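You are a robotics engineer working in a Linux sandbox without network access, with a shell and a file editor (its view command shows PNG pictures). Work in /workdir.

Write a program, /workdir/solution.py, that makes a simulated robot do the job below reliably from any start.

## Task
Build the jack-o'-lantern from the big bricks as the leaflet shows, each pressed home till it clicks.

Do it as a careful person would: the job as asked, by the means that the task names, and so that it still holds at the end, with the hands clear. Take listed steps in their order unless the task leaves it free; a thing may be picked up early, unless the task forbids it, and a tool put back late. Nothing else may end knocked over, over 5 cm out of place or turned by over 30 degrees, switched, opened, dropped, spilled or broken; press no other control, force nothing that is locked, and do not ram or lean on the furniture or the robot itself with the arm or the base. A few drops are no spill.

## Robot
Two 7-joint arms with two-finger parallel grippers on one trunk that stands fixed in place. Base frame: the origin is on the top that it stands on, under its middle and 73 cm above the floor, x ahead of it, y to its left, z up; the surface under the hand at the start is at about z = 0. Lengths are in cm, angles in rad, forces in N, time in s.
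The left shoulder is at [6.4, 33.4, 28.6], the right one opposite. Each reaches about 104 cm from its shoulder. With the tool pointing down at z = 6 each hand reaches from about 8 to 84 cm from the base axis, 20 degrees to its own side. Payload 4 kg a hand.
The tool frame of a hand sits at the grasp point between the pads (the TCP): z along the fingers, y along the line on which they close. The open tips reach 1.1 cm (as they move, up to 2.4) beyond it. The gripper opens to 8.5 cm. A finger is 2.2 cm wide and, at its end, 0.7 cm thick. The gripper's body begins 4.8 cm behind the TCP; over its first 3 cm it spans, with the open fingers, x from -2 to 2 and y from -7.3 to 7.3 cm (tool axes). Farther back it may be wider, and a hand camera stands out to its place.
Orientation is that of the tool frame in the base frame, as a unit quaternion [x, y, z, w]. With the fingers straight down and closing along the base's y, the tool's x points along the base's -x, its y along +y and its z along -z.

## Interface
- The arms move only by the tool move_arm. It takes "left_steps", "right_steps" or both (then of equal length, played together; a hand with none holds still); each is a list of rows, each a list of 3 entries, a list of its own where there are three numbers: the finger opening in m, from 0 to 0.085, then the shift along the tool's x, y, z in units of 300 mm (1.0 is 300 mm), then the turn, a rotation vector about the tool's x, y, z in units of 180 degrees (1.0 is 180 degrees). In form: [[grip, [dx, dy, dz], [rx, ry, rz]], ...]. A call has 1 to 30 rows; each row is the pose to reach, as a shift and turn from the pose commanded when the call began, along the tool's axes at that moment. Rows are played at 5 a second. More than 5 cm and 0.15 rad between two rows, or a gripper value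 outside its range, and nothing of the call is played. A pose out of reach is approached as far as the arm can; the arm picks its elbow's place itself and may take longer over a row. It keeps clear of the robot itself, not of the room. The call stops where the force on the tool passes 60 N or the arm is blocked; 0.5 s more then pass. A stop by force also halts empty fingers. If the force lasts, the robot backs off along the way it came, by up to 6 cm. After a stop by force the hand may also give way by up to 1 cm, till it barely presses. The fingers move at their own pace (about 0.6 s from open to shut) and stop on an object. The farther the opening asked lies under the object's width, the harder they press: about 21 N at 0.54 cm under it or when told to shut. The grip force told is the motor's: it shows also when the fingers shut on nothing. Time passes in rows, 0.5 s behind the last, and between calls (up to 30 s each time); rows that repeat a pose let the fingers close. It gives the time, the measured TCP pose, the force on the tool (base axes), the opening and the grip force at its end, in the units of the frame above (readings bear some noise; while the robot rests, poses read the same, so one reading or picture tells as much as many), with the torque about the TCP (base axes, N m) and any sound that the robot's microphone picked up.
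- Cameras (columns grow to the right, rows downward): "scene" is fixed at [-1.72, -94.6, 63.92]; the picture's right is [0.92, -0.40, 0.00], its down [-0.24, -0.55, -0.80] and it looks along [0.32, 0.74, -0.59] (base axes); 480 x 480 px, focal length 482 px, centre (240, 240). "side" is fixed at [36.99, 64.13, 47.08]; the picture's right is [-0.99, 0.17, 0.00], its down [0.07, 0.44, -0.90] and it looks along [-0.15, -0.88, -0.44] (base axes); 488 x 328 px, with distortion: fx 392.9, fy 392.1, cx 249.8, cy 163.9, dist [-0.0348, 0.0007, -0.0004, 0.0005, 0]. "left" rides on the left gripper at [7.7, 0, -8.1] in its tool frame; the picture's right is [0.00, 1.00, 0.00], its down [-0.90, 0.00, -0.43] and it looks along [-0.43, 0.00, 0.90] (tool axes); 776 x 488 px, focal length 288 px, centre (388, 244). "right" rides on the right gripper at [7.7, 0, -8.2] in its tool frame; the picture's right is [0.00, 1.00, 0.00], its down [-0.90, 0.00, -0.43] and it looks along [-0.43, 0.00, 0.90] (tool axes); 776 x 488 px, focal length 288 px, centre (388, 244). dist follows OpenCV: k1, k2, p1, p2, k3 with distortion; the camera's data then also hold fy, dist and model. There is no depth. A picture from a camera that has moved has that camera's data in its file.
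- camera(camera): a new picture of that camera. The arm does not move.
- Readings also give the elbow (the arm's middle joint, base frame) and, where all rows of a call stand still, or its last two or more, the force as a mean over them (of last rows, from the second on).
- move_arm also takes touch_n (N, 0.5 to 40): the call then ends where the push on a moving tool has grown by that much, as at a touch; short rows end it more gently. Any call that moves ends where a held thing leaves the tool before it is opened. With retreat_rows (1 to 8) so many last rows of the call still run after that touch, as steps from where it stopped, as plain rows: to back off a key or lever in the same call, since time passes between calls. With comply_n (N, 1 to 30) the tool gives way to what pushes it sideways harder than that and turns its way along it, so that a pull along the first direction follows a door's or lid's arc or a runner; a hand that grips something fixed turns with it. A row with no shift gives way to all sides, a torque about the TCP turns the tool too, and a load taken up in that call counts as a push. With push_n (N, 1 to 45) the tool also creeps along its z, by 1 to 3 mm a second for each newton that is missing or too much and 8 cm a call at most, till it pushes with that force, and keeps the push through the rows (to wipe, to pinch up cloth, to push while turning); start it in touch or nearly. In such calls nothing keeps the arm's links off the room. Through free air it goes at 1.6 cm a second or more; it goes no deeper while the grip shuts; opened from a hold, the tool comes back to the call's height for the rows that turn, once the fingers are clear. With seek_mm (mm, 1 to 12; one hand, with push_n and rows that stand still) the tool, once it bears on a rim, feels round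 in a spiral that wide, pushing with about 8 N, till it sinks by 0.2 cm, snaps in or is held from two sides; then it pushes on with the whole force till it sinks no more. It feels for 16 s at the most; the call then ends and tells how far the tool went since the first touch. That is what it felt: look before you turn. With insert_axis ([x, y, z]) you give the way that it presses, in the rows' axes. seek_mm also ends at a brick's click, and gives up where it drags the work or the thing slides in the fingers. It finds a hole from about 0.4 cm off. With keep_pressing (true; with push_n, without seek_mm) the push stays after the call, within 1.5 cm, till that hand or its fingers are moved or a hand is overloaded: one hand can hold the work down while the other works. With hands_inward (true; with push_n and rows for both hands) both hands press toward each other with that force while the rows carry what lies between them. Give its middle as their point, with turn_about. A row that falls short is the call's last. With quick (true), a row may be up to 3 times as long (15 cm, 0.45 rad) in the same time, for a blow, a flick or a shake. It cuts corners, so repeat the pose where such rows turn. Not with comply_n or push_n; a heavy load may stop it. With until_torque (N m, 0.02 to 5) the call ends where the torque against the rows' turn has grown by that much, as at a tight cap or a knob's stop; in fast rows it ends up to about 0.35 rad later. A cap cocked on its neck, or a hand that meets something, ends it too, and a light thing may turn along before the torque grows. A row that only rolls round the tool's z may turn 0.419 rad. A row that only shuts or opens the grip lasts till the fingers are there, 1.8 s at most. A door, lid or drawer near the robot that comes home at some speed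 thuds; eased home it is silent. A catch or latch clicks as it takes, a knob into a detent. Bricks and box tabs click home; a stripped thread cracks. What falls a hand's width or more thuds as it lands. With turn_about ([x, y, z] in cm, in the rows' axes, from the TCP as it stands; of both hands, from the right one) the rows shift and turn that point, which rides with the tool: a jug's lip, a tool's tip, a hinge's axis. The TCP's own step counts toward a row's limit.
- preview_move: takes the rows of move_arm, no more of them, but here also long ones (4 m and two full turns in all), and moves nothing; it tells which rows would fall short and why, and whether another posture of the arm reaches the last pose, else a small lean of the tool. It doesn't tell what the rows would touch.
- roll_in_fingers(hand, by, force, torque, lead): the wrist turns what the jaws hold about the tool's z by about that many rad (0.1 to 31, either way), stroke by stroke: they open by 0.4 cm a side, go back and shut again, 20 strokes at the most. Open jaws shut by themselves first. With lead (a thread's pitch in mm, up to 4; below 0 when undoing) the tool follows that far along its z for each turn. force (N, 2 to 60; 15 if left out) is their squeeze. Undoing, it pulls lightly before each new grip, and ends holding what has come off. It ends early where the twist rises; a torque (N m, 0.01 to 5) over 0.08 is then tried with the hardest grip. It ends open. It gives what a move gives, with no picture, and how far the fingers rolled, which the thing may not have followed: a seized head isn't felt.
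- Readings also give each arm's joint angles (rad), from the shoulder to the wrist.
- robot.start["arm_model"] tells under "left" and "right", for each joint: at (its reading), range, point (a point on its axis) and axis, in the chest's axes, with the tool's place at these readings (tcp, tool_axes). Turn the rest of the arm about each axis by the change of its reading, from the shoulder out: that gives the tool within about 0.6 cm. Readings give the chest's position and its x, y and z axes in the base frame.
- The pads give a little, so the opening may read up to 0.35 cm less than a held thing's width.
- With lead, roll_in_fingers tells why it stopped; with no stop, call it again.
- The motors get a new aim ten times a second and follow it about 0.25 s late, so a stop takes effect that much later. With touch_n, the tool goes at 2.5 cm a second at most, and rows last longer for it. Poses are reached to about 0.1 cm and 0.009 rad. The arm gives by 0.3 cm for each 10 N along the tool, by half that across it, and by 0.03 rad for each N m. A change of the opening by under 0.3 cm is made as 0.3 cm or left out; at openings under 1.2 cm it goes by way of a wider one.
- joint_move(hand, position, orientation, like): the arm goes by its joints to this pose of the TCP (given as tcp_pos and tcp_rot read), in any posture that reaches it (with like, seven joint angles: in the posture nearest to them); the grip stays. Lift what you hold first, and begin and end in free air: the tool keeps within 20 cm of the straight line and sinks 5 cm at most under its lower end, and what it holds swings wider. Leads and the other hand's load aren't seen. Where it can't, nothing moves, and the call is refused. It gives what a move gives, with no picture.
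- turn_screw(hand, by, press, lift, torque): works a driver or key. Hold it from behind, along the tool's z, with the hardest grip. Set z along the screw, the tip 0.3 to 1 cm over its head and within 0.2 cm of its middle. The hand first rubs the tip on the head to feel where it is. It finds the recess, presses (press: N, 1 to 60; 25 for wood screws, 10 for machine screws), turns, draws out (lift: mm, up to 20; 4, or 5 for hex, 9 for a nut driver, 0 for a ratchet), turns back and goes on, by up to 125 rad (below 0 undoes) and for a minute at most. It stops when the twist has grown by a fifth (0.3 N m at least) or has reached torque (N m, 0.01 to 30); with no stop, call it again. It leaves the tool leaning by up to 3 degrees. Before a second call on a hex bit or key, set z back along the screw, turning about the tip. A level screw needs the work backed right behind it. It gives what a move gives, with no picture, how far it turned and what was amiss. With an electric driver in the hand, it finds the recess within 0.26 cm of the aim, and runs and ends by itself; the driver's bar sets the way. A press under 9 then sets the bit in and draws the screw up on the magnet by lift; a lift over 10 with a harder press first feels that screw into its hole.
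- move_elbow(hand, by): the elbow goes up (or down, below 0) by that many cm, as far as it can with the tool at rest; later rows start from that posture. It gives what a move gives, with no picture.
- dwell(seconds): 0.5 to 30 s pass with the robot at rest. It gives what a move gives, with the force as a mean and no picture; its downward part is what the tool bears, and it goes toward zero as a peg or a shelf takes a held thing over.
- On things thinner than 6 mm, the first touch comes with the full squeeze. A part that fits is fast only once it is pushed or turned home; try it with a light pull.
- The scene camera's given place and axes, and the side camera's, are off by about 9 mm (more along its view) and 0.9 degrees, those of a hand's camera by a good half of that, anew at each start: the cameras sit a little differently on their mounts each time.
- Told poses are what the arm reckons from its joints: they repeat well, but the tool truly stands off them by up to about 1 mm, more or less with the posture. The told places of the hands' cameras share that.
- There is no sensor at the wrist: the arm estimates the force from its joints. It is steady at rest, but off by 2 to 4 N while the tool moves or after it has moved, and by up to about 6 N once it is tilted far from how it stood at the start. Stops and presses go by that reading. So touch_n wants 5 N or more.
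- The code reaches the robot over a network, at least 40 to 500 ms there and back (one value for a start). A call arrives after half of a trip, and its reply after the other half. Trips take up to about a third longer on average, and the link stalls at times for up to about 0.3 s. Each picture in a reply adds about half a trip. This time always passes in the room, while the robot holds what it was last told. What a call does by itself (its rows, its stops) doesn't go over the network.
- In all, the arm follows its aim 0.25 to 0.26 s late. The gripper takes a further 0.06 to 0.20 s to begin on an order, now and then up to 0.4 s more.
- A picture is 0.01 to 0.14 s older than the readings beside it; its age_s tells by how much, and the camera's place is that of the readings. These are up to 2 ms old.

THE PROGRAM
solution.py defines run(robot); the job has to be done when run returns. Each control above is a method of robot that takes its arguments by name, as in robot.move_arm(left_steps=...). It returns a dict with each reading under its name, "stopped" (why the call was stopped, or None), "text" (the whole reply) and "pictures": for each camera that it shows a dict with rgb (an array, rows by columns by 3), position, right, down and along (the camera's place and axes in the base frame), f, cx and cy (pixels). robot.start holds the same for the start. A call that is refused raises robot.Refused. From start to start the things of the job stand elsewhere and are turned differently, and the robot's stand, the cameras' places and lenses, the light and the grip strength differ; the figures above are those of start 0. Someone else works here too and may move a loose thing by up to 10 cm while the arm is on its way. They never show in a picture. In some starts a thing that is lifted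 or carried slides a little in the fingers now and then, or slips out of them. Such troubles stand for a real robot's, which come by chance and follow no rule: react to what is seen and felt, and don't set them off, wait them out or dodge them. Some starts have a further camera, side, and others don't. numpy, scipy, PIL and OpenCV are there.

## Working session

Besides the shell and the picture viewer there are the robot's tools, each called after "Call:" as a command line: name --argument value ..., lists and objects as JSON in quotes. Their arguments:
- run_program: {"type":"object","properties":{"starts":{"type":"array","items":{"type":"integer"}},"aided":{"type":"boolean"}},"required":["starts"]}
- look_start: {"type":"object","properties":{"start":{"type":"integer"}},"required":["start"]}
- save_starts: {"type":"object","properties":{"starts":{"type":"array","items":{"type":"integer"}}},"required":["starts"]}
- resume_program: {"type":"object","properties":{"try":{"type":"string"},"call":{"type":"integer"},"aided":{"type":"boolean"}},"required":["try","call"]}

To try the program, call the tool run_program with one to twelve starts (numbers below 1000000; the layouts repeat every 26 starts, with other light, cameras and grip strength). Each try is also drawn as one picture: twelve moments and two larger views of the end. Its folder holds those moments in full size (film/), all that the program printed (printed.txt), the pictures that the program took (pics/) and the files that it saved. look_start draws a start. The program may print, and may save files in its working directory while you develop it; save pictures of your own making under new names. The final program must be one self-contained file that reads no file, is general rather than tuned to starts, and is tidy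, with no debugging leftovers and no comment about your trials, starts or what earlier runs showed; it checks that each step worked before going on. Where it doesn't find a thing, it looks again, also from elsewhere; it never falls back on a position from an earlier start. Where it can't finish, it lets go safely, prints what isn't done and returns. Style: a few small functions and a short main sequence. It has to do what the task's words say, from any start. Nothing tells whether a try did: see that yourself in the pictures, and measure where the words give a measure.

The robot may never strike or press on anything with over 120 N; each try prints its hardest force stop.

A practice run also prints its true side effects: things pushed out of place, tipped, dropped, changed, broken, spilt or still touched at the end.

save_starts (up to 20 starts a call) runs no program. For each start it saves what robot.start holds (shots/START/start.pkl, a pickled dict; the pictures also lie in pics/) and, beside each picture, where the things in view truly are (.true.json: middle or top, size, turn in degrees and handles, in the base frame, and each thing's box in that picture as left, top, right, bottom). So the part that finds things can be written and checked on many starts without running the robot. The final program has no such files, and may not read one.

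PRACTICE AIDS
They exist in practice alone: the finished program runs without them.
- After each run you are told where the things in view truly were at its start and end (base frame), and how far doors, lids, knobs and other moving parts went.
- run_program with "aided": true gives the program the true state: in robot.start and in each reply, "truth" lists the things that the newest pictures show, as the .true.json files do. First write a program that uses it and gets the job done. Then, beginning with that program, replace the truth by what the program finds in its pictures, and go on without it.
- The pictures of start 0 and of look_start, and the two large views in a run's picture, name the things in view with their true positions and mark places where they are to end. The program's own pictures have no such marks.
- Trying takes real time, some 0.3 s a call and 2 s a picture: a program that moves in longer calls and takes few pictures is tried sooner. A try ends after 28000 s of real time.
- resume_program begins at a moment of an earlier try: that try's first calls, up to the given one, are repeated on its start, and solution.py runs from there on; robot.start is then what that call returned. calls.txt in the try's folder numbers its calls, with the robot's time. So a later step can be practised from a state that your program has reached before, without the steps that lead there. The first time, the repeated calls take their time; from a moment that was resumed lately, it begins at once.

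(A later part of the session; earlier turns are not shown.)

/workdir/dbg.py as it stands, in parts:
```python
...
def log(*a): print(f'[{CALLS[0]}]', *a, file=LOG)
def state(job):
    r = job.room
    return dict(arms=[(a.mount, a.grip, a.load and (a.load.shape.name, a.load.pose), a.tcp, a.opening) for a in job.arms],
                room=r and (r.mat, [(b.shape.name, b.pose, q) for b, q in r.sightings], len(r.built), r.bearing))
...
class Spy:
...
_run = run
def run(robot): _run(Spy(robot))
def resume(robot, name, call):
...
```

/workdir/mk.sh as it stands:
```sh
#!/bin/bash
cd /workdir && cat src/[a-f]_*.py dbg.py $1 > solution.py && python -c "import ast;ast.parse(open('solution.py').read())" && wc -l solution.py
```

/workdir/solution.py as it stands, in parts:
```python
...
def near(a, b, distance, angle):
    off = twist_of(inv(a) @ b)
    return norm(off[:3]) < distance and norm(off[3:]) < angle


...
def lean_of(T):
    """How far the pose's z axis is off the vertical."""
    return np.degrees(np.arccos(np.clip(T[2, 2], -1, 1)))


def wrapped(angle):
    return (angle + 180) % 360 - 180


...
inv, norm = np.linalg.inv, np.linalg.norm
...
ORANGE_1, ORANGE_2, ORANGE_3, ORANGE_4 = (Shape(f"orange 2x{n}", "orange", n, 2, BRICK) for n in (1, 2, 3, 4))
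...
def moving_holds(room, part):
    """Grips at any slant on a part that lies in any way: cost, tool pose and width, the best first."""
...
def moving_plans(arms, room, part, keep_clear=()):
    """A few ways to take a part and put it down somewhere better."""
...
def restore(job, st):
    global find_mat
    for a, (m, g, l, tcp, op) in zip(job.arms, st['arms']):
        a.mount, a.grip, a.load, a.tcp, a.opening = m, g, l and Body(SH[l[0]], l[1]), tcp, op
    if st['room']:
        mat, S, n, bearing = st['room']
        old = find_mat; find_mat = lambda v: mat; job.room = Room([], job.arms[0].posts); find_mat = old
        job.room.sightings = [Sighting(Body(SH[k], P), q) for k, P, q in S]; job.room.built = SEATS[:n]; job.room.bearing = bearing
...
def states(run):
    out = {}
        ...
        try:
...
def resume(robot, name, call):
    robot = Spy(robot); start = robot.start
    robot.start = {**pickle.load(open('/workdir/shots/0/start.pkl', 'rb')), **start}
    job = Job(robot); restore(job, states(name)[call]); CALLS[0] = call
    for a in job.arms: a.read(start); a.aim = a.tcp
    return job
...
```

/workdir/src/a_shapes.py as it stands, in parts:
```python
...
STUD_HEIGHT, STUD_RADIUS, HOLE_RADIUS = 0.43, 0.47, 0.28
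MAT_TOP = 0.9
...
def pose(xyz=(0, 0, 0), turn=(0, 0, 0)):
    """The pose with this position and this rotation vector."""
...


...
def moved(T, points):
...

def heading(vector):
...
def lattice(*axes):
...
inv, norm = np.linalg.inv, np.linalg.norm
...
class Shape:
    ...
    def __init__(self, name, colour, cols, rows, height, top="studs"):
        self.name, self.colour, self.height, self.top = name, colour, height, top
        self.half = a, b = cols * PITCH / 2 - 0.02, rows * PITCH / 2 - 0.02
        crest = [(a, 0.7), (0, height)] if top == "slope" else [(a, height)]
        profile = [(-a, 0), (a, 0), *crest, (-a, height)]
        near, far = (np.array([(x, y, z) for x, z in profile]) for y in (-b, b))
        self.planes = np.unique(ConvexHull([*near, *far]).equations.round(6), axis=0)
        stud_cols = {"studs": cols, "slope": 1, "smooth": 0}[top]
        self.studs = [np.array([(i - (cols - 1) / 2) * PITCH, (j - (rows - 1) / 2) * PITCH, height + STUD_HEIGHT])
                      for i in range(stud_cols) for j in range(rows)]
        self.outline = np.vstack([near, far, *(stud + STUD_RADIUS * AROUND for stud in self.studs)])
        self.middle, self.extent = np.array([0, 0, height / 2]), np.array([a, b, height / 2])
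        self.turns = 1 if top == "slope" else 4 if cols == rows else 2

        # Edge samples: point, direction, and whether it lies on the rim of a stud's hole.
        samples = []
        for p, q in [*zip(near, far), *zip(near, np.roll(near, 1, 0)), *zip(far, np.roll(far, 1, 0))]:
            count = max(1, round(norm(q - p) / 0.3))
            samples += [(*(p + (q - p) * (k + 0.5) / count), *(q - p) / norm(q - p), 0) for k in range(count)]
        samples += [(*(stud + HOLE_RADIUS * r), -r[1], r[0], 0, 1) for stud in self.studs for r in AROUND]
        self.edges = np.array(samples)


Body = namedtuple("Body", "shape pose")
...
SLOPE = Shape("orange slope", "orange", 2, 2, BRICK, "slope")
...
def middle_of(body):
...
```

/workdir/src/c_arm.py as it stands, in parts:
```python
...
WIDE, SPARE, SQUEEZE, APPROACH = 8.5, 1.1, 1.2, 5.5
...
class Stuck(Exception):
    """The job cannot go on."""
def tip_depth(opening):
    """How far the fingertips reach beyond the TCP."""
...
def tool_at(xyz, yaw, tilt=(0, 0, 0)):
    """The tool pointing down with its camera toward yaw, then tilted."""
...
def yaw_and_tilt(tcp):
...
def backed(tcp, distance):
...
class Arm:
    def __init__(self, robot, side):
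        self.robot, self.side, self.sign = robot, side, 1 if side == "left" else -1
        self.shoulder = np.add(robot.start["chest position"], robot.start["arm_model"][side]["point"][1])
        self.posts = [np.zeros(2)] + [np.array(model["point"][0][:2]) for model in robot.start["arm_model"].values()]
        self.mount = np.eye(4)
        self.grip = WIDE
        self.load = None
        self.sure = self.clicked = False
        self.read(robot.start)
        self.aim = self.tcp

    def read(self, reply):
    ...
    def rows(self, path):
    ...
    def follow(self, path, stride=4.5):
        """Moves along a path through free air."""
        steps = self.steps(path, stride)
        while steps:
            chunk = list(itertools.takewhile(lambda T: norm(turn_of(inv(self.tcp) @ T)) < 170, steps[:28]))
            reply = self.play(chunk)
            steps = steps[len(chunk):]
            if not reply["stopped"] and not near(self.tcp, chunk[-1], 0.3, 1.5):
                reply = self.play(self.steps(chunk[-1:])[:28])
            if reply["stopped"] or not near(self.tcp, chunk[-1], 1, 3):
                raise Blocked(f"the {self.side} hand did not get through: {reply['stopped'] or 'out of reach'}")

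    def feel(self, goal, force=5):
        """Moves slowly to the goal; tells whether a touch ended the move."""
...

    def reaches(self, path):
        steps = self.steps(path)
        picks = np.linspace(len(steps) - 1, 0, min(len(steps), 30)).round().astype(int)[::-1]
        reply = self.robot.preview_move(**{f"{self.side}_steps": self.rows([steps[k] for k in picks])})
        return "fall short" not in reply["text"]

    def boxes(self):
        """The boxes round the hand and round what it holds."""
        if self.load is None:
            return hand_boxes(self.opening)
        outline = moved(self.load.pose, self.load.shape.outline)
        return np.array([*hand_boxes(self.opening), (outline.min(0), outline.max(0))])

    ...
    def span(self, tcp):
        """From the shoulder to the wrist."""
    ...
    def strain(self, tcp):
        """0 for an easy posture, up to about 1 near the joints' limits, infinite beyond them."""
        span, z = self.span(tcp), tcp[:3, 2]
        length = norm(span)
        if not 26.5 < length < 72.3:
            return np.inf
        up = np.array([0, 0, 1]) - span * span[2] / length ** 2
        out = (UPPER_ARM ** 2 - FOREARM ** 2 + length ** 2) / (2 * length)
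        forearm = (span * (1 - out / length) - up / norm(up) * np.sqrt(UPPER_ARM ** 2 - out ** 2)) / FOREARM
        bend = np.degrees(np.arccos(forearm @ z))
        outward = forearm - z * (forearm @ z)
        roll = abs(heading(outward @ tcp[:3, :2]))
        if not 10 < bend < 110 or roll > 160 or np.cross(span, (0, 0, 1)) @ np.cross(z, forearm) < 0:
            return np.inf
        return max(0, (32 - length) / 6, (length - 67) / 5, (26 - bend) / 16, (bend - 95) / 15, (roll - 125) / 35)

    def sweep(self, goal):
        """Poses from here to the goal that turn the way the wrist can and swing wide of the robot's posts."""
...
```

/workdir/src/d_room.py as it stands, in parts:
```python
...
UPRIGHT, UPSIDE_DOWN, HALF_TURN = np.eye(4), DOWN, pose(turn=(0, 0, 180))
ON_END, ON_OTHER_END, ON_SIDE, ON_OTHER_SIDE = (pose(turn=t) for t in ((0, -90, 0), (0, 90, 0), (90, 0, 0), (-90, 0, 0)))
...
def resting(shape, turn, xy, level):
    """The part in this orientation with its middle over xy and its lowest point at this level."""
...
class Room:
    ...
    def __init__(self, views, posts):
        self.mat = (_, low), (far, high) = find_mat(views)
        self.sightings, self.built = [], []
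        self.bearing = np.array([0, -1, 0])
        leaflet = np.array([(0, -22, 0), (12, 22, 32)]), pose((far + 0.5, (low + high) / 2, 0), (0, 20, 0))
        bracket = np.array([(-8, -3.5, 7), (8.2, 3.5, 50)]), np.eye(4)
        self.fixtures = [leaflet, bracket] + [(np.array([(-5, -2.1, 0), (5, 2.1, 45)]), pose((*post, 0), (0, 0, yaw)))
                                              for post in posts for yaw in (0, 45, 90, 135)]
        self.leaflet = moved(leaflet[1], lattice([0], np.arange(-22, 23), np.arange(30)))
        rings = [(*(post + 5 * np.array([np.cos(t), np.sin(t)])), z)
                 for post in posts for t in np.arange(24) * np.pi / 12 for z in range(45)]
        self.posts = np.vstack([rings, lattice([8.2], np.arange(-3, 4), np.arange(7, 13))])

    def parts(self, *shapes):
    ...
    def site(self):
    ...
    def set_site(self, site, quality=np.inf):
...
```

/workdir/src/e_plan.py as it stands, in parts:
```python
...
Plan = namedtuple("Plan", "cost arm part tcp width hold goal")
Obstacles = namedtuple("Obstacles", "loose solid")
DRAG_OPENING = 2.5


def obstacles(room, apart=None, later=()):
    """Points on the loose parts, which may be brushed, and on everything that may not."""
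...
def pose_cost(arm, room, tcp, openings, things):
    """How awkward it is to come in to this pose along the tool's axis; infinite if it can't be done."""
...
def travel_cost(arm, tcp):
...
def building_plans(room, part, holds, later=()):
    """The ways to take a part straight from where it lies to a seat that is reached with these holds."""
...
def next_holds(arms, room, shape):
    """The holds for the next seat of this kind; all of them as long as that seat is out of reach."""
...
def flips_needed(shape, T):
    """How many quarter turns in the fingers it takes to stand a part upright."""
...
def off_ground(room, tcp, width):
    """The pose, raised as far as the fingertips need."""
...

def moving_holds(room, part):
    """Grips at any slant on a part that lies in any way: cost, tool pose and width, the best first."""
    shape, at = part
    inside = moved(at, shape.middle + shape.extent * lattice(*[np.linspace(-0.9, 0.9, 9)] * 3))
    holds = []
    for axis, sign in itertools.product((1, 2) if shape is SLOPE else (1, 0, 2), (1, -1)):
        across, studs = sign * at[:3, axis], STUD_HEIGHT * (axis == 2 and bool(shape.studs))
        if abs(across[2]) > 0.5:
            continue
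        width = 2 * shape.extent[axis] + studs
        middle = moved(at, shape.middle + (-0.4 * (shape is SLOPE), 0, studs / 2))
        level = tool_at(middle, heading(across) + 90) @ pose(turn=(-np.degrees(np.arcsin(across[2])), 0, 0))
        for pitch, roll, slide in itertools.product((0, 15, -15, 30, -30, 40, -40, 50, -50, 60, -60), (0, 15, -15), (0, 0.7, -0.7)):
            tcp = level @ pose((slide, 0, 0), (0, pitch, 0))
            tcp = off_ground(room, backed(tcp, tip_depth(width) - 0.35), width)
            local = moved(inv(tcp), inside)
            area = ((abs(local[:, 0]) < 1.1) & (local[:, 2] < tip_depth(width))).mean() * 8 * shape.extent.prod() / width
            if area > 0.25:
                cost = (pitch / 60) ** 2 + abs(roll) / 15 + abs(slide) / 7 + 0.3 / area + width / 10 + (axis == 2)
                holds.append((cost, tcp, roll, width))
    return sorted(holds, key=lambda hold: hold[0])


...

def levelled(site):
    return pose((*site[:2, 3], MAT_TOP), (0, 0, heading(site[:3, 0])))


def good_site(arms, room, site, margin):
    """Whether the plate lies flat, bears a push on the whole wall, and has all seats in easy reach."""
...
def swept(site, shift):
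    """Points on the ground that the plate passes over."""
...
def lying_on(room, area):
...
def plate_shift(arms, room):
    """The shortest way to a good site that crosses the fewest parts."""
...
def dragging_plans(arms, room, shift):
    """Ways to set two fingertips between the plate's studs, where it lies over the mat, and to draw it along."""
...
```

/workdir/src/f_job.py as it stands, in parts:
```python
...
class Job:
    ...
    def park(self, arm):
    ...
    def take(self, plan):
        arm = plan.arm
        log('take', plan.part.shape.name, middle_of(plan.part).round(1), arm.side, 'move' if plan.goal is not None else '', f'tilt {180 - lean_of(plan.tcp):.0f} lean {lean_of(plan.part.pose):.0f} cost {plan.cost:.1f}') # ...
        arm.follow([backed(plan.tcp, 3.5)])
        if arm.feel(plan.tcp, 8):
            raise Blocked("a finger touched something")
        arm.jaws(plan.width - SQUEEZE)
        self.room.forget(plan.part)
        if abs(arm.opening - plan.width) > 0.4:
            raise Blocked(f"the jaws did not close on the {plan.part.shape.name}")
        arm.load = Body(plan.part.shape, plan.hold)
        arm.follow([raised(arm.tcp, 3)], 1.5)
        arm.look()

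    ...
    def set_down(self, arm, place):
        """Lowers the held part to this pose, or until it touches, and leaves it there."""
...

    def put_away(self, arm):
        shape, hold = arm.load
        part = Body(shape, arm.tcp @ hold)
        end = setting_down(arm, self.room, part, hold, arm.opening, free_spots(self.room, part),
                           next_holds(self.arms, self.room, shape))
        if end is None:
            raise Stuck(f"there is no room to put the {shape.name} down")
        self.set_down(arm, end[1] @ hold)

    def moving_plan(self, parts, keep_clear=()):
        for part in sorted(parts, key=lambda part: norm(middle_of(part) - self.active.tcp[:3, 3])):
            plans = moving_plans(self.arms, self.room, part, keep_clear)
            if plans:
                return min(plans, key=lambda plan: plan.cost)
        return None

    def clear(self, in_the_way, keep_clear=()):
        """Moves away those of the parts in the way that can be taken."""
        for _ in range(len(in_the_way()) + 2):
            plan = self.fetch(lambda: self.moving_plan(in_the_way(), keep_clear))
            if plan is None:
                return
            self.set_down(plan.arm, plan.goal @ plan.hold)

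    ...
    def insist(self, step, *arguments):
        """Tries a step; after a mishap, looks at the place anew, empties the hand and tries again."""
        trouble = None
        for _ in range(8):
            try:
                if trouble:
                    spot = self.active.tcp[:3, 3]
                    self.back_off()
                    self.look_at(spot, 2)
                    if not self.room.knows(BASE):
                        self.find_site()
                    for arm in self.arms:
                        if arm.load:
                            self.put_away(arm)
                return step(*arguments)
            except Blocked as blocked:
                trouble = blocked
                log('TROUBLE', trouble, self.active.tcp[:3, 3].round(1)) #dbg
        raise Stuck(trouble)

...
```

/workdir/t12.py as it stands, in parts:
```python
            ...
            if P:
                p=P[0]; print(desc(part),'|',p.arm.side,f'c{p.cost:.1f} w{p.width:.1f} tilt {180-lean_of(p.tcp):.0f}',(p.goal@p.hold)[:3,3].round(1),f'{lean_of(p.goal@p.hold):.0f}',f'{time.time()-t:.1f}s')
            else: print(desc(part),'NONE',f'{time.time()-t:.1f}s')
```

Call:
resume_program --try "025_start0" --call 4

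```text
start 0: the program ran to its end; ended at 80 s after 54 calls; force stops 0; side effects: none; picture: runs/027_start0/film.png
truly, at the start (base frame, cm): green base plate middle [31.0, -23.6, 1.4], turned -89.0 degrees; orange two-by-three brick middle [41.5, -49.2, 2.1], turned -165.0 degrees; orange two-by-three brick middle [20.0, -48.6, 2.1], turned 137.0 degrees; orange two-by-two brick middle [19.7, -54.7, 2.1], turned 11.0 degrees; black two-by-four brick middle [45.1, -3.3, 2.1], turned -41.0 degrees; orange two-by-two brick middle [44.9, -37.0, 2.1], turned -45.0 degrees; orange two-by-three brick middle [21.1, -16.5, 2.1], turned 133.0 degrees; yellow two-by-two brick middle [46.7, -30.7, 2.1], turned -16.0 degrees; orange two-by-three brick middle [27.0, -50.7, 2.1], turned 167.0 degrees; orange one-by-two brick middle [30.3, 5.8, 2.1], turned 6.0 degrees; black two-by-two brick middle [32.9, -6.4, 2.1], turned 58.0 degrees; orange two-by-two brick middle [47.6, -51.3, 2.1], turned 120.0 degrees; black two-by-two brick middle [23.6, -1.3, 2.1], turned 69.0 degrees; orange one-by-two brick middle [18.2, -1.6, 2.1], turned 46.0 degrees; orange two-by-two sloped brick middle [20.7, -8.8, 2.1], turned 180.0 degrees; orange two-by-four brick middle [46.3, 13.2, 2.1], turned 81.0 degrees
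truly, at the end (base frame, cm): green base plate middle [31.0, -23.6, 1.4], turned -89.0 degrees; orange two-by-three brick middle [41.5, -49.2, 2.1], turned -165.0 degrees; orange two-by-three brick middle [20.0, -48.6, 2.1], turned 137.0 degrees; orange two-by-two brick middle [19.7, -54.7, 2.1], turned 11.0 degrees; black two-by-four brick middle [45.1, -3.3, 2.1], turned -41.0 degrees; orange two-by-two brick middle [44.9, -37.0, 2.1], turned -45.0 degrees; orange two-by-three brick middle [21.1, -16.5, 2.1], turned 133.0 degrees; yellow two-by-two brick middle [46.7, -30.7, 2.1], turned -16.0 degrees; orange two-by-three brick middle [27.0, -50.7, 2.1], turned 167.0 degrees; orange one-by-two brick middle [30.3, 5.8, 2.1], turned 6.0 degrees; black two-by-two brick middle [32.9, -6.4, 2.1], turned 58.0 degrees; orange two-by-two brick middle [47.6, -51.3, 2.1], turned 120.0 degrees; black two-by-two brick middle [23.6, -1.3, 2.1], turned 69.0 degrees; orange one-by-two brick middle [18.2, -1.6, 2.1], turned 46.0 degrees; orange two-by-two sloped brick middle [20.7, -8.8, 2.1], turned 180.0 degrees; orange two-by-four brick middle [46.3, 13.2, 2.1], turned 81.0 degrees
```

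```bash
cd /workdir; cat runs/027_start0/log.txt | cut -c1-100
```

```text
[0] [ 0.   0.  -0.8] off [-0.03 -0.02  0.  ]
[0] [ 0.    0.   -0.68] off [-0.01 -0.03  0.04]
[0] [ 0.    0.   -0.56] off [-0.02 -0.03  0.01]
[0] [ 0.    0.   -0.44] off [-0.02 -0.04  0.01]
[0] [ 0.    0.   -0.32] off [-0.   -0.01 -0.02]
[0] [ 0.   0.  -0.2] off [ 0.    0.   -0.02]
[0] 
[0] [ 0.   0.  -0.8] off [ 0.01 -0.05  0.02]
[0] [ 0.    0.   -0.68] off [-0.01 -0.01  0.  ]
[0] [ 0.    0.   -0.56] off [-0.   -0.04  0.  ]
[0] [ 0.    0.   -0.44] off [-0.01 -0.01  0.  ]
[0] [ 0.    0.   -0.32] off [ 0.01 -0.05 -0.02]
[0] [ 0.   0.  -0.2] off [-0.01 -0.01 -0.01]
[0] 
[0] [ 0.   0.  -0.8] off [-0.   -0.01 -0.01]
[0] [ 0.    0.   -0.68] off [-0.02 -0.01 -0.03]
[0] [ 0.    0.   -0.56] off [-0.   -0.02 -0.03]
[0] [ 0.06  0.06 -0.44] off [ 0.   -0.02 -0.02]
[0] [ 0.06  0.06 -0.32] off [ 0.   -0.02 -0.03]
[0] [ 0.06  0.06 -0.2 ] off [0.   0.01 0.06]
[0] 
[0] [ 0.   0.  -0.8] off [ 0.01 -0.02  0.01]
[0] [ 0.    0.   -0.68] off [ 0.01 -0.03  0.02]
[0] [ 0.    0.   -0.56] off [-0.   -0.03  0.01]
[0] [-0.06 -0.06 -0.44] off [-0.05 -0.01 -0.01]
[0] [-0.06 -0.06 -0.32] off [-0.02 -0.01  0.  ]
[0] [-0.06 -0.06 -0.2 ] off [ 0.01  0.   -0.02]
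[0] 
[0] [ 0.   0.  -0.8] off [0.   0.   0.02]
[0] [ 0.    0.   -0.68] off [-0.022  0.001  0.03 ]
[0] [ 0.    0.   -0.56] off [0.01  0.017 0.04 ]
[0] [ 0.   -0.   -0.44] off [0.036 0.002 0.03 ]
[0] [ 0.   -0.   -0.32] off [0.019 0.012 0.01 ]
[0] [ 0.  -0.  -0.2] off [ 0.024  0.021 -0.01 ]
[0] 
[0] [ 0.   0.  -0.8] off [-0.007  0.027  0.05 ]
[0] [ 0.    0.   -0.68] off [-0.017  0.01   0.05 ]
[0] [ 0.    0.   -0.56] off [-0.004  0.014  0.02 ]
[0] [ 0.   -0.   -0.44] off [0.082 0.022 0.05 ]
[0] [ 0.   -0.   -0.32] off [ 0.048 -0.016  0.05 ]
[0] [ 0.  -0.  -0.2] off [0.05  0.006 0.04 ]
[0] 
[0] [ 0.   0.  -0.8] off [-0.012  0.019  0.04 ]
[0] [ 0.    0.   -0.68] off [0.001 0.022 0.02 ]
[0] [ 0.    0.   -0.56] off [0.01  0.017 0.01 ]
[0] [ 0.06  0.06 -0.44] off [ 0.05  0.05 -0.02]
[0] [ 0.06  0.06 -0.32] off [ 0.045  0.041 -0.02 ]
[0] [ 0.06  0.06 -0.2 ] off [0.067 0.04  0.08 ]
[0] 
[0] [ 0.   0.  -0.8] off [0.001 0.022 0.05 ]
[0] [ 0.    0.   -0.68] off [-0.004  0.014  0.05 ]
[0] [ 0.    0.   -0.56] off [-0.007  0.027  0.02 ]
[0] [-0.06 -0.06 -0.44] off [0.065 0.069 0.02 ]
[0] [-0.06 -0.06 -0.32] off [ 0.051 -0.016  0.   ]
[0] [-0.06 -0.06 -0.2 ] off [ 0.082 -0.022  0.01 ]
[0] 
```

```bash
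cd /workdir; sed -i 's|self.half = a, b = cols \* PITCH / 2 - 0.02, rows \* PITCH / 2 - 0.02|self.half = a, b = np.array([cols, rows]) * PITCH / 2 - 0.03|' src/a_shapes.py
cat > exp2.py <<'E'
def run(robot):
    job = Job(robot)
    for arm in job.arms: job.park(arm)
    arm = job.arms[1]
    arm.follow(arm.sweep(tool_at((28, 15, 16), 45)))
    def test(tag, tcp):
        path = arm.sweep(backed(tcp, 8)) + [tcp]
        steps = arm.steps(path)
        picks = np.linspace(len(steps) - 1, 0, min(len(steps), 30)).round().astype(int)[::-1]
        r = robot.preview_move(**{f"{arm.side}_steps": arm.rows([steps[k] for k in picks])})
        t = r['text']
        log(tag, 'strain', round(arm.strain(tcp), 2), 'OK' if 'fall short' not in t else ' '.join(t.split())[:230])
    for ang in (-90, -60, -25, 0, 20):
        for rad in (10, 12, 14, 16):
            p = np.array([6.4 + rad * np.cos(np.radians(ang)), 33.4 + rad * np.sin(np.radians(ang)), 3.9])
            test(f'post ang {ang} r {rad}', tool_at(p, ang))
    for p in [(10, 0), (12, 0), (14, 0), (10, 8), (12, 8), (8, 10), (8, 16), (11, 14), (8,-9), (5,-10)]:
        test(f'mast {p}', tool_at((*p, 3.9), heading(p)))
    for tilt in (15, 25, 35, 45):
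        test(f'brown tilt {tilt}', tool_at((3, 8.9, 1), 0, (0, tilt, 0)) @ pose((0, 0, -2)))
E
./mk.sh exp2.py
```

```text
1465 solution.py
```

Call:
resume_program --try "025_start0" --call 4

```text
start 0: the program ran to its end; ended at 34 s after 38 calls; force stops 0; side effects: none; picture: runs/028_start0/film.png
truly, at the start (base frame, cm): green base plate middle [31.0, -23.6, 1.4], turned -89.0 degrees; orange two-by-three brick middle [41.5, -49.2, 2.1], turned -165.0 degrees; orange two-by-three brick middle [20.0, -48.6, 2.1], turned 137.0 degrees; orange two-by-two brick middle [19.7, -54.7, 2.1], turned 11.0 degrees; black two-by-four brick middle [45.1, -3.3, 2.1], turned -41.0 degrees; orange two-by-two brick middle [44.9, -37.0, 2.1], turned -45.0 degrees; orange two-by-three brick middle [21.1, -16.5, 2.1], turned 133.0 degrees; yellow two-by-two brick middle [46.7, -30.7, 2.1], turned -16.0 degrees; orange two-by-three brick middle [27.0, -50.7, 2.1], turned 167.0 degrees; orange one-by-two brick middle [30.3, 5.8, 2.1], turned 6.0 degrees; black two-by-two brick middle [32.9, -6.4, 2.1], turned 58.0 degrees; orange two-by-two brick middle [47.6, -51.3, 2.1], turned 120.0 degrees; black two-by-two brick middle [23.6, -1.3, 2.1], turned 69.0 degrees; orange one-by-two brick middle [18.2, -1.6, 2.1], turned 46.0 degrees; orange two-by-two sloped brick middle [20.7, -8.8, 2.1], turned 180.0 degrees; orange two-by-four brick middle [46.3, 13.2, 2.1], turned 81.0 degrees
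truly, at the end (base frame, cm): green base plate middle [31.0, -23.6, 1.4], turned -89.0 degrees; orange two-by-three brick middle [41.5, -49.2, 2.1], turned -165.0 degrees; orange two-by-three brick middle [20.0, -48.6, 2.1], turned 137.0 degrees; orange two-by-two brick middle [19.7, -54.7, 2.1], turned 11.0 degrees; black two-by-four brick middle [45.1, -3.3, 2.1], turned -41.0 degrees; orange two-by-two brick middle [44.9, -37.0, 2.1], turned -45.0 degrees; orange two-by-three brick middle [21.1, -16.5, 2.1], turned 133.0 degrees; yellow two-by-two brick middle [46.7, -30.7, 2.1], turned -16.0 degrees; orange two-by-three brick middle [27.0, -50.7, 2.1], turned 167.0 degrees; orange one-by-two brick middle [30.3, 5.8, 2.1], turned 6.0 degrees; black two-by-two brick middle [32.9, -6.4, 2.1], turned 58.0 degrees; orange two-by-two brick middle [47.6, -51.3, 2.1], turned 120.0 degrees; black two-by-two brick middle [23.6, -1.3, 2.1], turned 69.0 degrees; orange one-by-two brick middle [18.2, -1.6, 2.1], turned 46.0 degrees; orange two-by-two sloped brick middle [20.7, -8.8, 2.1], turned 180.0 degrees; orange two-by-four brick middle [46.3, 13.2, 2.1], turned 81.0 degrees
```

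```bash
cd /workdir; cat runs/028_start0/log.txt | cut -c1-270
```

```text
[0] post ang -90 r 10 strain inf right hand would fall short: row 20, 21, 22 (row 20: the arm would meet the other arm; short by 2.2 cm and 0.122 rad; no clear posture reaches the last pose from here; it does with the tool turned by [0.192, 0.192, 0.0] rad about 
[0] post ang -90 r 12 strain inf OK
[0] post ang -90 r 14 strain inf OK
[0] post ang -90 r 16 strain inf OK
[0] post ang -60 r 10 strain 0.56 right hand would fall short: row 16, 17, 18 (row 16: the arm would meet the other arm; short by 1.7 cm and 0.105 rad; no clear posture reaches the last pose from here; it does with the tool turned by [0.07, 0.244, 0.0] rad about t
[0] post ang -60 r 12 strain 0.53 OK
[0] post ang -60 r 14 strain 0.5 OK
[0] post ang -60 r 16 strain 0.46 OK
[0] post ang -25 r 10 strain 0 right hand would fall short: row 11, 12, 13 (row 11: the arm would meet the other arm; short by 1.2 cm and 0.07 rad; no clear posture reaches the last pose from here; it does with the tool turned by [-0.087, 0.244, 0.0] rad about 
[0] post ang -25 r 12 strain 0 OK
[0] post ang -25 r 14 strain 0 OK
[0] post ang -25 r 16 strain 0 OK
[0] post ang 0 r 10 strain 0.21 right hand would fall short: row 8, 9, 10 (row 8: the arm would meet the other arm; short by 3.1 cm and 0.105 rad; no clear posture reaches the last pose from here; it does with the tool turned by [0.192, 0.192, 0.0] rad about the
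[0] post ang 0 r 12 strain 0.27 right hand would fall short: row 8 (row 8: the arm would meet the other arm; short by 1.2 cm and 0.035 rad; another posture of the arm reaches the last pose)
[0] post ang 0 r 14 strain 0.35 OK
[0] post ang 0 r 16 strain 0.44 OK
[0] post ang 20 r 10 strain 0.86 right hand would fall short: row 8, 9, 10, 11 (row 8: the arm would meet the other arm; short by 2.0 cm and 0.035 rad; no clear posture reaches the last pose from here; it does with the tool turned by [0.227, 0.471, 0.0] rad about
[0] post ang 20 r 12 strain 1.05 right hand would fall short: row 9, 10 (row 9: the arm would meet the other arm; short by 3.3 cm and 0.052 rad; another posture of the arm reaches the last pose)
[0] post ang 20 r 14 strain inf right hand would fall short: row 9 (row 9: the arm would meet the other arm; short by 0.7 cm and 0.017 rad; another posture of the arm reaches the last pose)
[0] post ang 20 r 16 strain inf right hand would fall short: row 9, 10 (row 9: joint 4 at its end (1 is at the shoulder); short by 2.0 cm and 0.035 rad; another posture of the arm reaches the last pose)
[0] mast (10, 0) strain 0.3 OK
[0] mast (12, 0) strain 0.28 OK
[0] mast (14, 0) strain 0.25 OK
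[0] mast (10, 8) strain 0 OK
[0] mast (12, 8) strain 0 OK
[0] mast (8, 10) strain 0 OK
[0] mast (8, 16) strain 0 OK
[0] mast (11, 14) strain 0 OK
[0] mast (8, -9) strain inf OK
[0] mast (5, -10) strain inf OK
[0] brown tilt 15 strain 0 right hand would fall short: row 10 (row 10: the arm would meet the robot's body; short by 3.0 cm and 0.0 rad; no clear posture reaches the last pose from here)
[0] brown tilt 25 strain 0 right hand would fall short: row 10 (row 10: the arm would meet the robot's body; short by 2.8 cm and 0.0 rad; no clear posture reaches the last pose from here; it does with the tool turned by [-0.471, 0.0, 0.227] rad about the ba
[0] brown tilt 35 strain 0 right hand would fall short: row 11 (row 11: the arm would meet the robot's body; short by 1.9 cm and 0.0 rad; no clear posture reaches the last pose from here; it does with the tool turned by [-0.436, 0.0, 0.297] rad about the ba
[0] brown tilt 45 strain 0 right hand would fall short: row 12 (row 12: the arm would meet the robot's body; short by 1.3 cm and 0.0 rad; no clear posture reaches the last pose from here; it does with the tool turned by [-0.192, 0.0, 0.192] rad about the ba
```

```bash
cd /workdir; python - <<'E'
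p='src/c_arm.py'; s=open(p).read()
s=s.replace('''        self.sure = self.clicked = False
''','''        self.sure = self.clicked = False
        self.barred = []
''')
s=s.replace('''            if reply["stopped"] or not near(self.tcp, chunk[-1], 1, 3):
                raise''','''            if reply["stopped"] or not near(self.tcp, chunk[-1], 1, 3):
                self.barred.append(path[-1])
                raise''')
s=s.replace('''        if not 26.5 < length < 72.3:''','''        if not 26.5 < length < 72.3 or any(near(barred, tcp, 2.5, 12) for barred in self.barred):''')
a=s.index('    def reaches('); b=s.index('    def boxes(')
s=s[:a]+s[b:]
open(p,'w').write(s)
p='src/d_room.py'; s=open(p).read()
s=s.replace('''        rings = [(*(post + 5 * np.array([np.cos(t), np.sin(t)])), z)''','''        rings = [(*(post + (6.5 if post.any() else 5) * np.array([np.cos(t), np.sin(t)])), z)''')
open(p,'w').write(s)
p='src/f_job.py'; s=open(p).read()
s=s.replace('''        if arm.feel(plan.tcp, 8):
            raise''','''        if arm.feel(plan.tcp, 8) or not near(arm.tcp, plan.tcp, 0.3, 2):
            arm.barred.append(plan.tcp)
            raise''')
s=s.replace('''        trouble = None
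        for _ in range(8):''','''        trouble = None
        for arm in self.arms:
            arm.barred = []
        for _ in range(8):''')
open(p,'w').write(s)
E
./mk.sh
cat > ol.py <<'E'
# offline: from ol import *; job = load('026_start112', 441)
import os, time
os.chdir('/workdir/tmp')
exec(open('/workdir/solution.py').read())
def log(*a): print(*a)
class Fake:
    start = pickle.load(open('/workdir/shots/0/start.pkl', 'rb'))
def load(name, call):
    job = Job(Fake); st = states(name); call = min(call, max(st)); restore(job, st[call])
    for a in job.arms: a.aim = a.tcp; a.wrist_roll = wrapped(yaw_and_tilt(a.tcp)[0] - heading(a.span(a.tcp)))
    return job
def show(p):
    if p is None: return print(None)
    print(p.part and p.part.shape.name, p.arm.side, f'cost {p.cost:.2f} width {p.width:.1f} tcp', p.tcp[:3,3].round(1), f'tilt {180-lean_of(p.tcp):.0f}',
          '' if p.goal is None else f'-> {p.goal[:3,3].round(1)} tilt {180-lean_of(p.goal):.0f}' + ('' if p.hold is None else f' lean {lean_of(p.goal @ p.hold):.0f}'))
E
cat > t20.py <<'E'
from ol import *
job = load('026_start112', 441); room = job.room
part = room.parts(ORANGE_1)[0]; print(part.pose.round(2))
H = moving_holds(room, part); print(len(H))
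for c,tcp,roll,w in H[:400]:
    if roll==0: print(round(c,2), round(180-lean_of(tcp)), round(w,2), (inv(tcp)@part.pose)[:3,2].round(2), end=' | ')
t=time.time()
for p in moving_plans(job.arms, room, part): show(p)
print(time.time()-t)
E
python t20.py | cut -c1-2500
```

```text
1444 solution.py
[[ 0.    0.   -1.   23.06]
 [-0.    1.    0.   25.6 ]
 [ 1.   -0.    0.    1.68]
 [ 0.    0.    0.    1.  ]]
396
0.44 0 3.14 [ 1. -0. -0.] | 0.44 0 3.14 [-1.  0. -0.] | 0.51 15 3.14 [ 0.97 -0.    0.26] | 0.51 15 3.14 [ 0.97 -0.   -0.26] | 0.51 15 3.14 [-0.97  0.   -0.26] | 0.51 15 3.14 [-0.97  0.    0.26] | 0.61 0 3.14 [ 1. -0. -0.] | 0.61 0 3.14 [ 1. -0. -0.] | 0.61 0 3.14 [-1.  0. -0.] | 0.61 0 3.14 [-1.  0. -0.] | 0.65 15 3.14 [ 0.97 -0.    0.26] | 0.65 15 3.14 [ 0.97 -0.   -0.26] | 0.65 15 3.14 [-0.97  0.   -0.26] | 0.65 15 3.14 [-0.97  0.    0.26] | 0.69 15 3.14 [ 0.97 -0.    0.26] | 0.69 15 3.14 [ 0.97 -0.   -0.26] | 0.69 15 3.14 [-0.97  0.   -0.26] | 0.69 15 3.14 [-0.97  0.    0.26] | 0.73 30 3.14 [ 0.87 -0.    0.5 ] | 0.73 30 3.14 [ 0.87 -0.   -0.5 ] | 0.73 30 3.14 [-0.87  0.   -0.5 ] | 0.73 30 3.14 [-0.87  0.    0.5 ] | 0.84 30 3.14 [ 0.87 -0.    0.5 ] | 0.84 30 3.14 [ 0.87 -0.   -0.5 ] | 0.84 30 3.14 [-0.87  0.   -0.5 ] | 0.84 30 3.14 [-0.87  0.    0.5 ] | 0.95 40 3.14 [ 0.77 -0.    0.64] | 0.95 40 3.14 [ 0.77 -0.   -0.64] | 0.95 40 3.14 [-0.77  0.   -0.64] | 0.95 40 3.14 [-0.77  0.    0.64] | 0.98 30 3.14 [ 0.87 -0.    0.5 ] | 0.98 30 3.14 [ 0.87 -0.   -0.5 ] | 0.98 30 3.14 [-0.87  0.   -0.5 ] | 0.98 30 3.14 [-0.87  0.    0.5 ] | 1.03 40 3.14 [ 0.77 -0.    0.64] | 1.03 40 3.14 [ 0.77 -0.   -0.64] | 1.03 40 3.14 [-0.77  0.   -0.64] | 1.03 40 3.14 [-0.77  0.    0.64] | 1.21 50 3.14 [ 0.64 -0.    0.77] | 1.21 50 3.14 [ 0.64 -0.   -0.77] | 1.21 50 3.14 [-0.64  0.   -0.77]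 | 1.21 50 3.14 [-0.64  0.    0.77] | 1.25 40 3.14 [ 0.77 -0.    0.64] | 1.25 40 3.14 [ 0.77 -0.   -0.64] | 1.25 40 3.14 [-0.77  0.   -0.64] | 1.25 40 3.14 [-0.77  0.    0.64] | 1.27 50 3.14 [ 0.64 -0.    0.77] | 1.27 50 3.14 [ 0.64 -0.   -0.77] | 1.27 50 3.14 [-0.64  0.   -0.77] | 1.27 50 3.14 [-0.64  0.    0.77] | 1.36 0 2.35 [0. 1. 0.] | 1.36 0 2.35 [-0. -1. -0.] | 1.45 15 2.35 [0. 1. 0.] | 1.45 15 2.35 [0. 1. 0.] | 1.45 15 2.35 [-0. -1. -0.] | 1.45 15 2.35 [-0. -1. -0.] | 1.48 0 2.35 [0. 1. 0.] | 1.48 0 2.35 [0. 1. 0.] | 1.48 0 2.35 [-0. -1. -0.] | 1.48 0 2.35 [-0. -1. -0.] | 1.52 60 3.14 [ 0.5  -0.    0.87] | 1.52 60 3.14 [ 0.5  -0.   -0.87] | 1.52 60 3.14 [-0.5   0.   -0.87] | 1.52 60 3.14 [-0.5   0.    0.87] | 1.56 15 2.35 [0. 1. 0.] | 1.56 15 2.35 [0. 1. 0.] | 1.56 15 2.35 [-0. -1. -0.] | 1.56 15 2.35 [-0. -1. -0.] | 1.57 15 2.35 [0. 1. 0.] | 1.57 15 2.35 [0. 1. 0.] | 1.57 15 2.35 [-0. -1. -0.] | 1.57 15 2.35 [-0. -1. -0.] | 1.57 60 3.14 [ 0.5  -0.    0.87] | 1.57 60 3.14 [ 0.5  -0.   -0.87] | 1.57 60 3.14 [-0.5   0.   -0.87] | 1.57 60 3.14 [-0.5   0.    0.87] | 1.62 50 3.14 [ 0.64 -0.
orange 2x1 right cost 3.55 width 3.1 tcp [22.1 25.6  3.7] tilt 0 -> [22.1 25.6  3.7] tilt 0 lean 90
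orange 2x1 right cost 3.65 width 3.1 tcp [21.9 25.6  3.6] tilt 15 -> [21.9 25.6  3.6] tilt 15 lean 90
1.5960826873779297
```

```bash
cd /workdir; python - <<'E'
p='src/e_plan.py'; s=open(p).read()
a=s.index('def moving_holds('); b=s.index('def levelled(')
s=s[:a]+'''def ways_down(part, hold):
    """The faces on which a held part can be put down without getting farther from upright, the best first."""
    ways = [(flips_needed(part.shape, rest), rest) for rest in (UPRIGHT, ON_END, ON_OTHER_END, ON_SIDE, ON_OTHER_SIDE, UPSIDE_DOWN)
            if (rest @ inv(hold))[2, 2] < -0.48 and abs((rest @ inv(hold))[2, 1]) < 0.3]
    return sorted((way for way in ways if way[0] <= flips_needed(part.shape, part.pose)), key=lambda way: way[0])


def moving_grips(arms, room, part, flips):
    """Grips at any slant on a part that lies in any way, after which it can be left so many flips from upright."""
    shape, at = part
    things, inside = obstacles(room, part), moved(at, shape.middle + shape.extent * lattice(*[np.linspace(-0.9, 0.9, 9)] * 3))
    for axis, sign, pitch, slide in itertools.product((1, 2) if shape is SLOPE else (1, 0, 2), (1, -1), SLANTS, (0, 0.7, -0.7)):
        across, studs = sign * at[:3, axis], STUD_HEIGHT * (axis == 2 and bool(shape.studs))
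        width = 2 * shape.extent[axis] + studs
        middle = moved(at, shape.middle + (-0.4 * (shape is SLOPE), 0, studs / 2))
        level = tool_at(middle, heading(across) + 90) @ pose(turn=(-np.degrees(np.arcsin(across[2].clip(-1, 1))), 0, 0))
        aligned = backed(level @ pose((slide, 0, 0), (0, pitch, 0)), tip_depth(width) - 0.35)
        if abs(across[2]) > 0.5 or flips not in dict(ways_down(part, inv(aligned) @ at)):
            continue
        aligned = off_ground(room, aligned, width)
        local = moved(inv(aligned), inside)
        area = ((abs(local[:, 0]) < 1.1) & (local[:, 2] < tip_depth(width))).mean() * 8 * shape.extent.prod() / width
        for arm, roll in itertools.product(arms, (0, 15, -15)) if area > 0.25 else ():
            tcp = off_ground(room, aligned @ pose((0, 0, 2), (roll, 0, 0)) @ pose((0, 0, -2)), width)
            cost = (pitch / 60) ** 2 + abs(roll) / 15 + abs(slide) / 7 + 0.3 / area + width / 10 + (axis == 2)
            cost += pose_cost(arm, room, tcp, [width + SPARE, width], things) + travel_cost(arm, tcp)
            if cost < np.inf:
                yield Plan(cost, arm, part, tcp, width, inv(aligned) @ at, None)


def free_spots(room, part, keep_clear=()):
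    """Places on the mat with room for the fingers round a part, the nearest and roomiest first."""
    (near_edge, low), (far_edge, high) = room.mat
    spots = lattice(np.arange(near_edge + 4, far_edge - 6, 2), np.arange(low + 5, high - 5, 2))
    round_site = moved(room.site(), lattice(np.arange(-11, 12), np.arange(-7, 8), [0]))
    taken = np.vstack([obstacles(room, part).loose, round_site, *keep_clear])
    space = cKDTree(taken[:, :2]).query(spots)[0] - norm(part.shape.half)
    cost = norm(spots - middle_of(part)[:2], axis=1) / 30 + (4 - space).clip(0) / 2
    return [spots[k] for k in np.argsort(cost) if space[k] > 1.5]


def handy(arms, room, part, holds):
    """Whether a part that lay like this could be built in, or else be turned toward upright."""
    flips = flips_needed(part.shape, part.pose)
    return any(moving_grips(arms, room, part, flips - 1) if flips else building_plans(room, part, holds))


def setting_down(arms, room, plan, flips, spots, holds):
    """The plan with a goal that leaves its part in a handy place, so many flips from upright; None if there is none."""
    arm, part, things = plan.arm, plan.part, obstacles(room, plan.part)
    spots = [xy for xy in spots if norm(xy - arm.shoulder[:2]) < 75
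             and any(32 < norm(xy - builder.shoulder[:2]) < 64 for _, builder, _ in holds)]
    for xy, rest in itertools.product(spots[:60], [rest for left, rest in ways_down(part, plan.hold) if left == flips]):
        bodies = [resting(part.shape, pose(turn=(0, 0, yaw)) @ rest, xy, MAT_TOP) for yaw in range(0, 360, 30)]
        goals = [off_ground(room, body.pose @ inv(plan.hold), plan.width) for body in bodies]
        for goal in sorted(goals, key=lambda T: arm.strain(T) + travel_cost(arm, T))[:6]:
            cost = pose_cost(arm, room, goal, [plan.width + SPARE], things)
            if cost < 1 and handy(arms, room, Body(part.shape, goal @ plan.hold), holds):
                return plan._replace(cost=plan.cost + cost, goal=goal)
    return None


def moving_plan(arms, room, part, keep_clear=()):
    """A good way to take a part and put it down somewhere better; None if there is none."""
    spots, holds = free_spots(room, part, keep_clear), next_holds(arms, room, part.shape)
    for flips in range(flips_needed(part.shape, part.pose) + 1):
        grips = sorted(moving_grips(arms, room, part, flips), key=lambda plan: plan.cost)[:25]
        plans = filter(None, (setting_down(arms, room, plan, flips, spots, holds) for plan in grips))
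        best = min(itertools.islice(plans, 3), key=lambda plan: plan.cost, default=None)
        if best:
            return best
    return None


'''+s[b:]
s=s.replace('DRAG_OPENING = 2.5\n','DRAG_OPENING = 2.5\nSLANTS = (0, 15, -15, 30, -30, 40, -40, 50, -50, 60, -60)\n')
open(p,'w').write(s)

p='src/f_job.py'; s=open(p).read()
a=s.index('    def put_away('); b=s.index('    def clear(')
s=s[:a]+'''    def put_away(self, arm):
        room, (shape, hold) = self.room, arm.load
        plan = Plan(0, arm, Body(shape, arm.tcp @ hold), arm.tcp, arm.opening, hold, None)
        for flips in range(3):
            found = setting_down(self.arms, room, plan, flips, free_spots(room, plan.part), next_holds(self.arms, room, shape))
            if found:
                return self.set_down(arm, found.goal @ hold)
        raise Stuck(f"there is no room to put the {shape.name} down")

    def moving_plan(self, parts, keep_clear=()):
        nearest = sorted(parts, key=lambda part: norm(middle_of(part) - self.active.tcp[:3, 3]))
        return next(filter(None, (moving_plan(self.arms, self.room, part, keep_clear) for part in nearest)), None)

'''+s[b:]
open(p,'w').write(s)
E
./mk.sh
cat > t20.py <<'E'
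from ol import *
for name, call in [('026_start112', 441), ('026_start112', 429), ('026_start117', 245)]:
    job = load(name, call); room = job.room
    for part in room.parts(ORANGE_1):
        t=time.time()
        show(moving_plan(job.arms, room, part)); print(time.time()-t)
for name in ['026_start107', '026_start118']:
    job = load(name, 999); 
    print(name, job.room.parts().__len__())
E
python t20.py | cut -c1-2500
```

```text
1444 solution.py
orange 2x1 right cost 3.16 width 3.1 tcp [21.8 25.1  4.1] tilt 33 -> [23.8 24.6  3.2] tilt 60 lean 0
2.438999652862549
orange 2x1 left cost 1.70 width 3.1 tcp [17.4 26.8  2.6] tilt 40 -> [22.6 25.9  3.5] tilt 40 lean 90
1.380016803741455
orange 2x1 left cost 2.77 width 1.5 tcp [13.7 44.1  3.8] tilt 30 -> [41.6 36.6  3.5] tilt 51 lean 0
10.913089990615845
orange 2x1 right cost 3.38 width 3.1 tcp [10.2 13.   3.2] tilt 33 -> [33.2 18.6  3.2] tilt 60 lean 0
5.311269998550415
026_start107 0
026_start118 0
```

```bash
cd /workdir; python - <<'E'
s=open('dbg.py').read()
s=s.replace("def run(robot): _run(Spy(robot))","""def run(robot):
    try: _run(Spy(robot))
    finally:
        with open('states.pkl', 'ab') as f: pickle.dump((99999, 'end', state(JOB[-1])), f)""")
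open('dbg.py','w').write(s)
E
./mk.sh
cat > t20.py <<'E'
from ol import *
job = load('026_start112', 57); room = job.room
for site in (pose((18.6,-39.3,0.9),(0,0,-90)), pose((room.mat[0,0]-1.3,16,0.3),(0,0,-89)) @ pose(turn=(-8,0,0))):
    room.set_site(site)
    t=time.time()
    print(good_site(job.arms, room, room.site(), 0))
    shift = plate_shift(job.arms, room); print(shift, time.time()-t)
    area = swept(room.site(), shift); print([b.shape.name for b in lying_on(room, area)])
    show(min(dragging_plans(job.arms, room, shift), key=lambda p:p.cost, default=None)); print(time.time()-t)
E
python t20.py | cut -c1-2500
```

```text
1447 solution.py
False
[ 6. 14.  0.] 0.3245716094970703
['orange 2x2', 'orange 2x3', 'orange 2x3']
None right cost 1.25 width 2.5 tcp [ 22.8 -36.1   4.2] tilt 25 -> [ 28.8 -22.1   4.2] tilt 25
1.6693243980407715
False
[8. 0. 0.] 0.33223605155944824
['orange 2x1', 'orange 2x3']
None right cost 1.97 width 2.5 tcp [18.4 17.6  3.1] tilt 0 -> [26.4 17.6  3.1] tilt 0
1.7879812717437744
```

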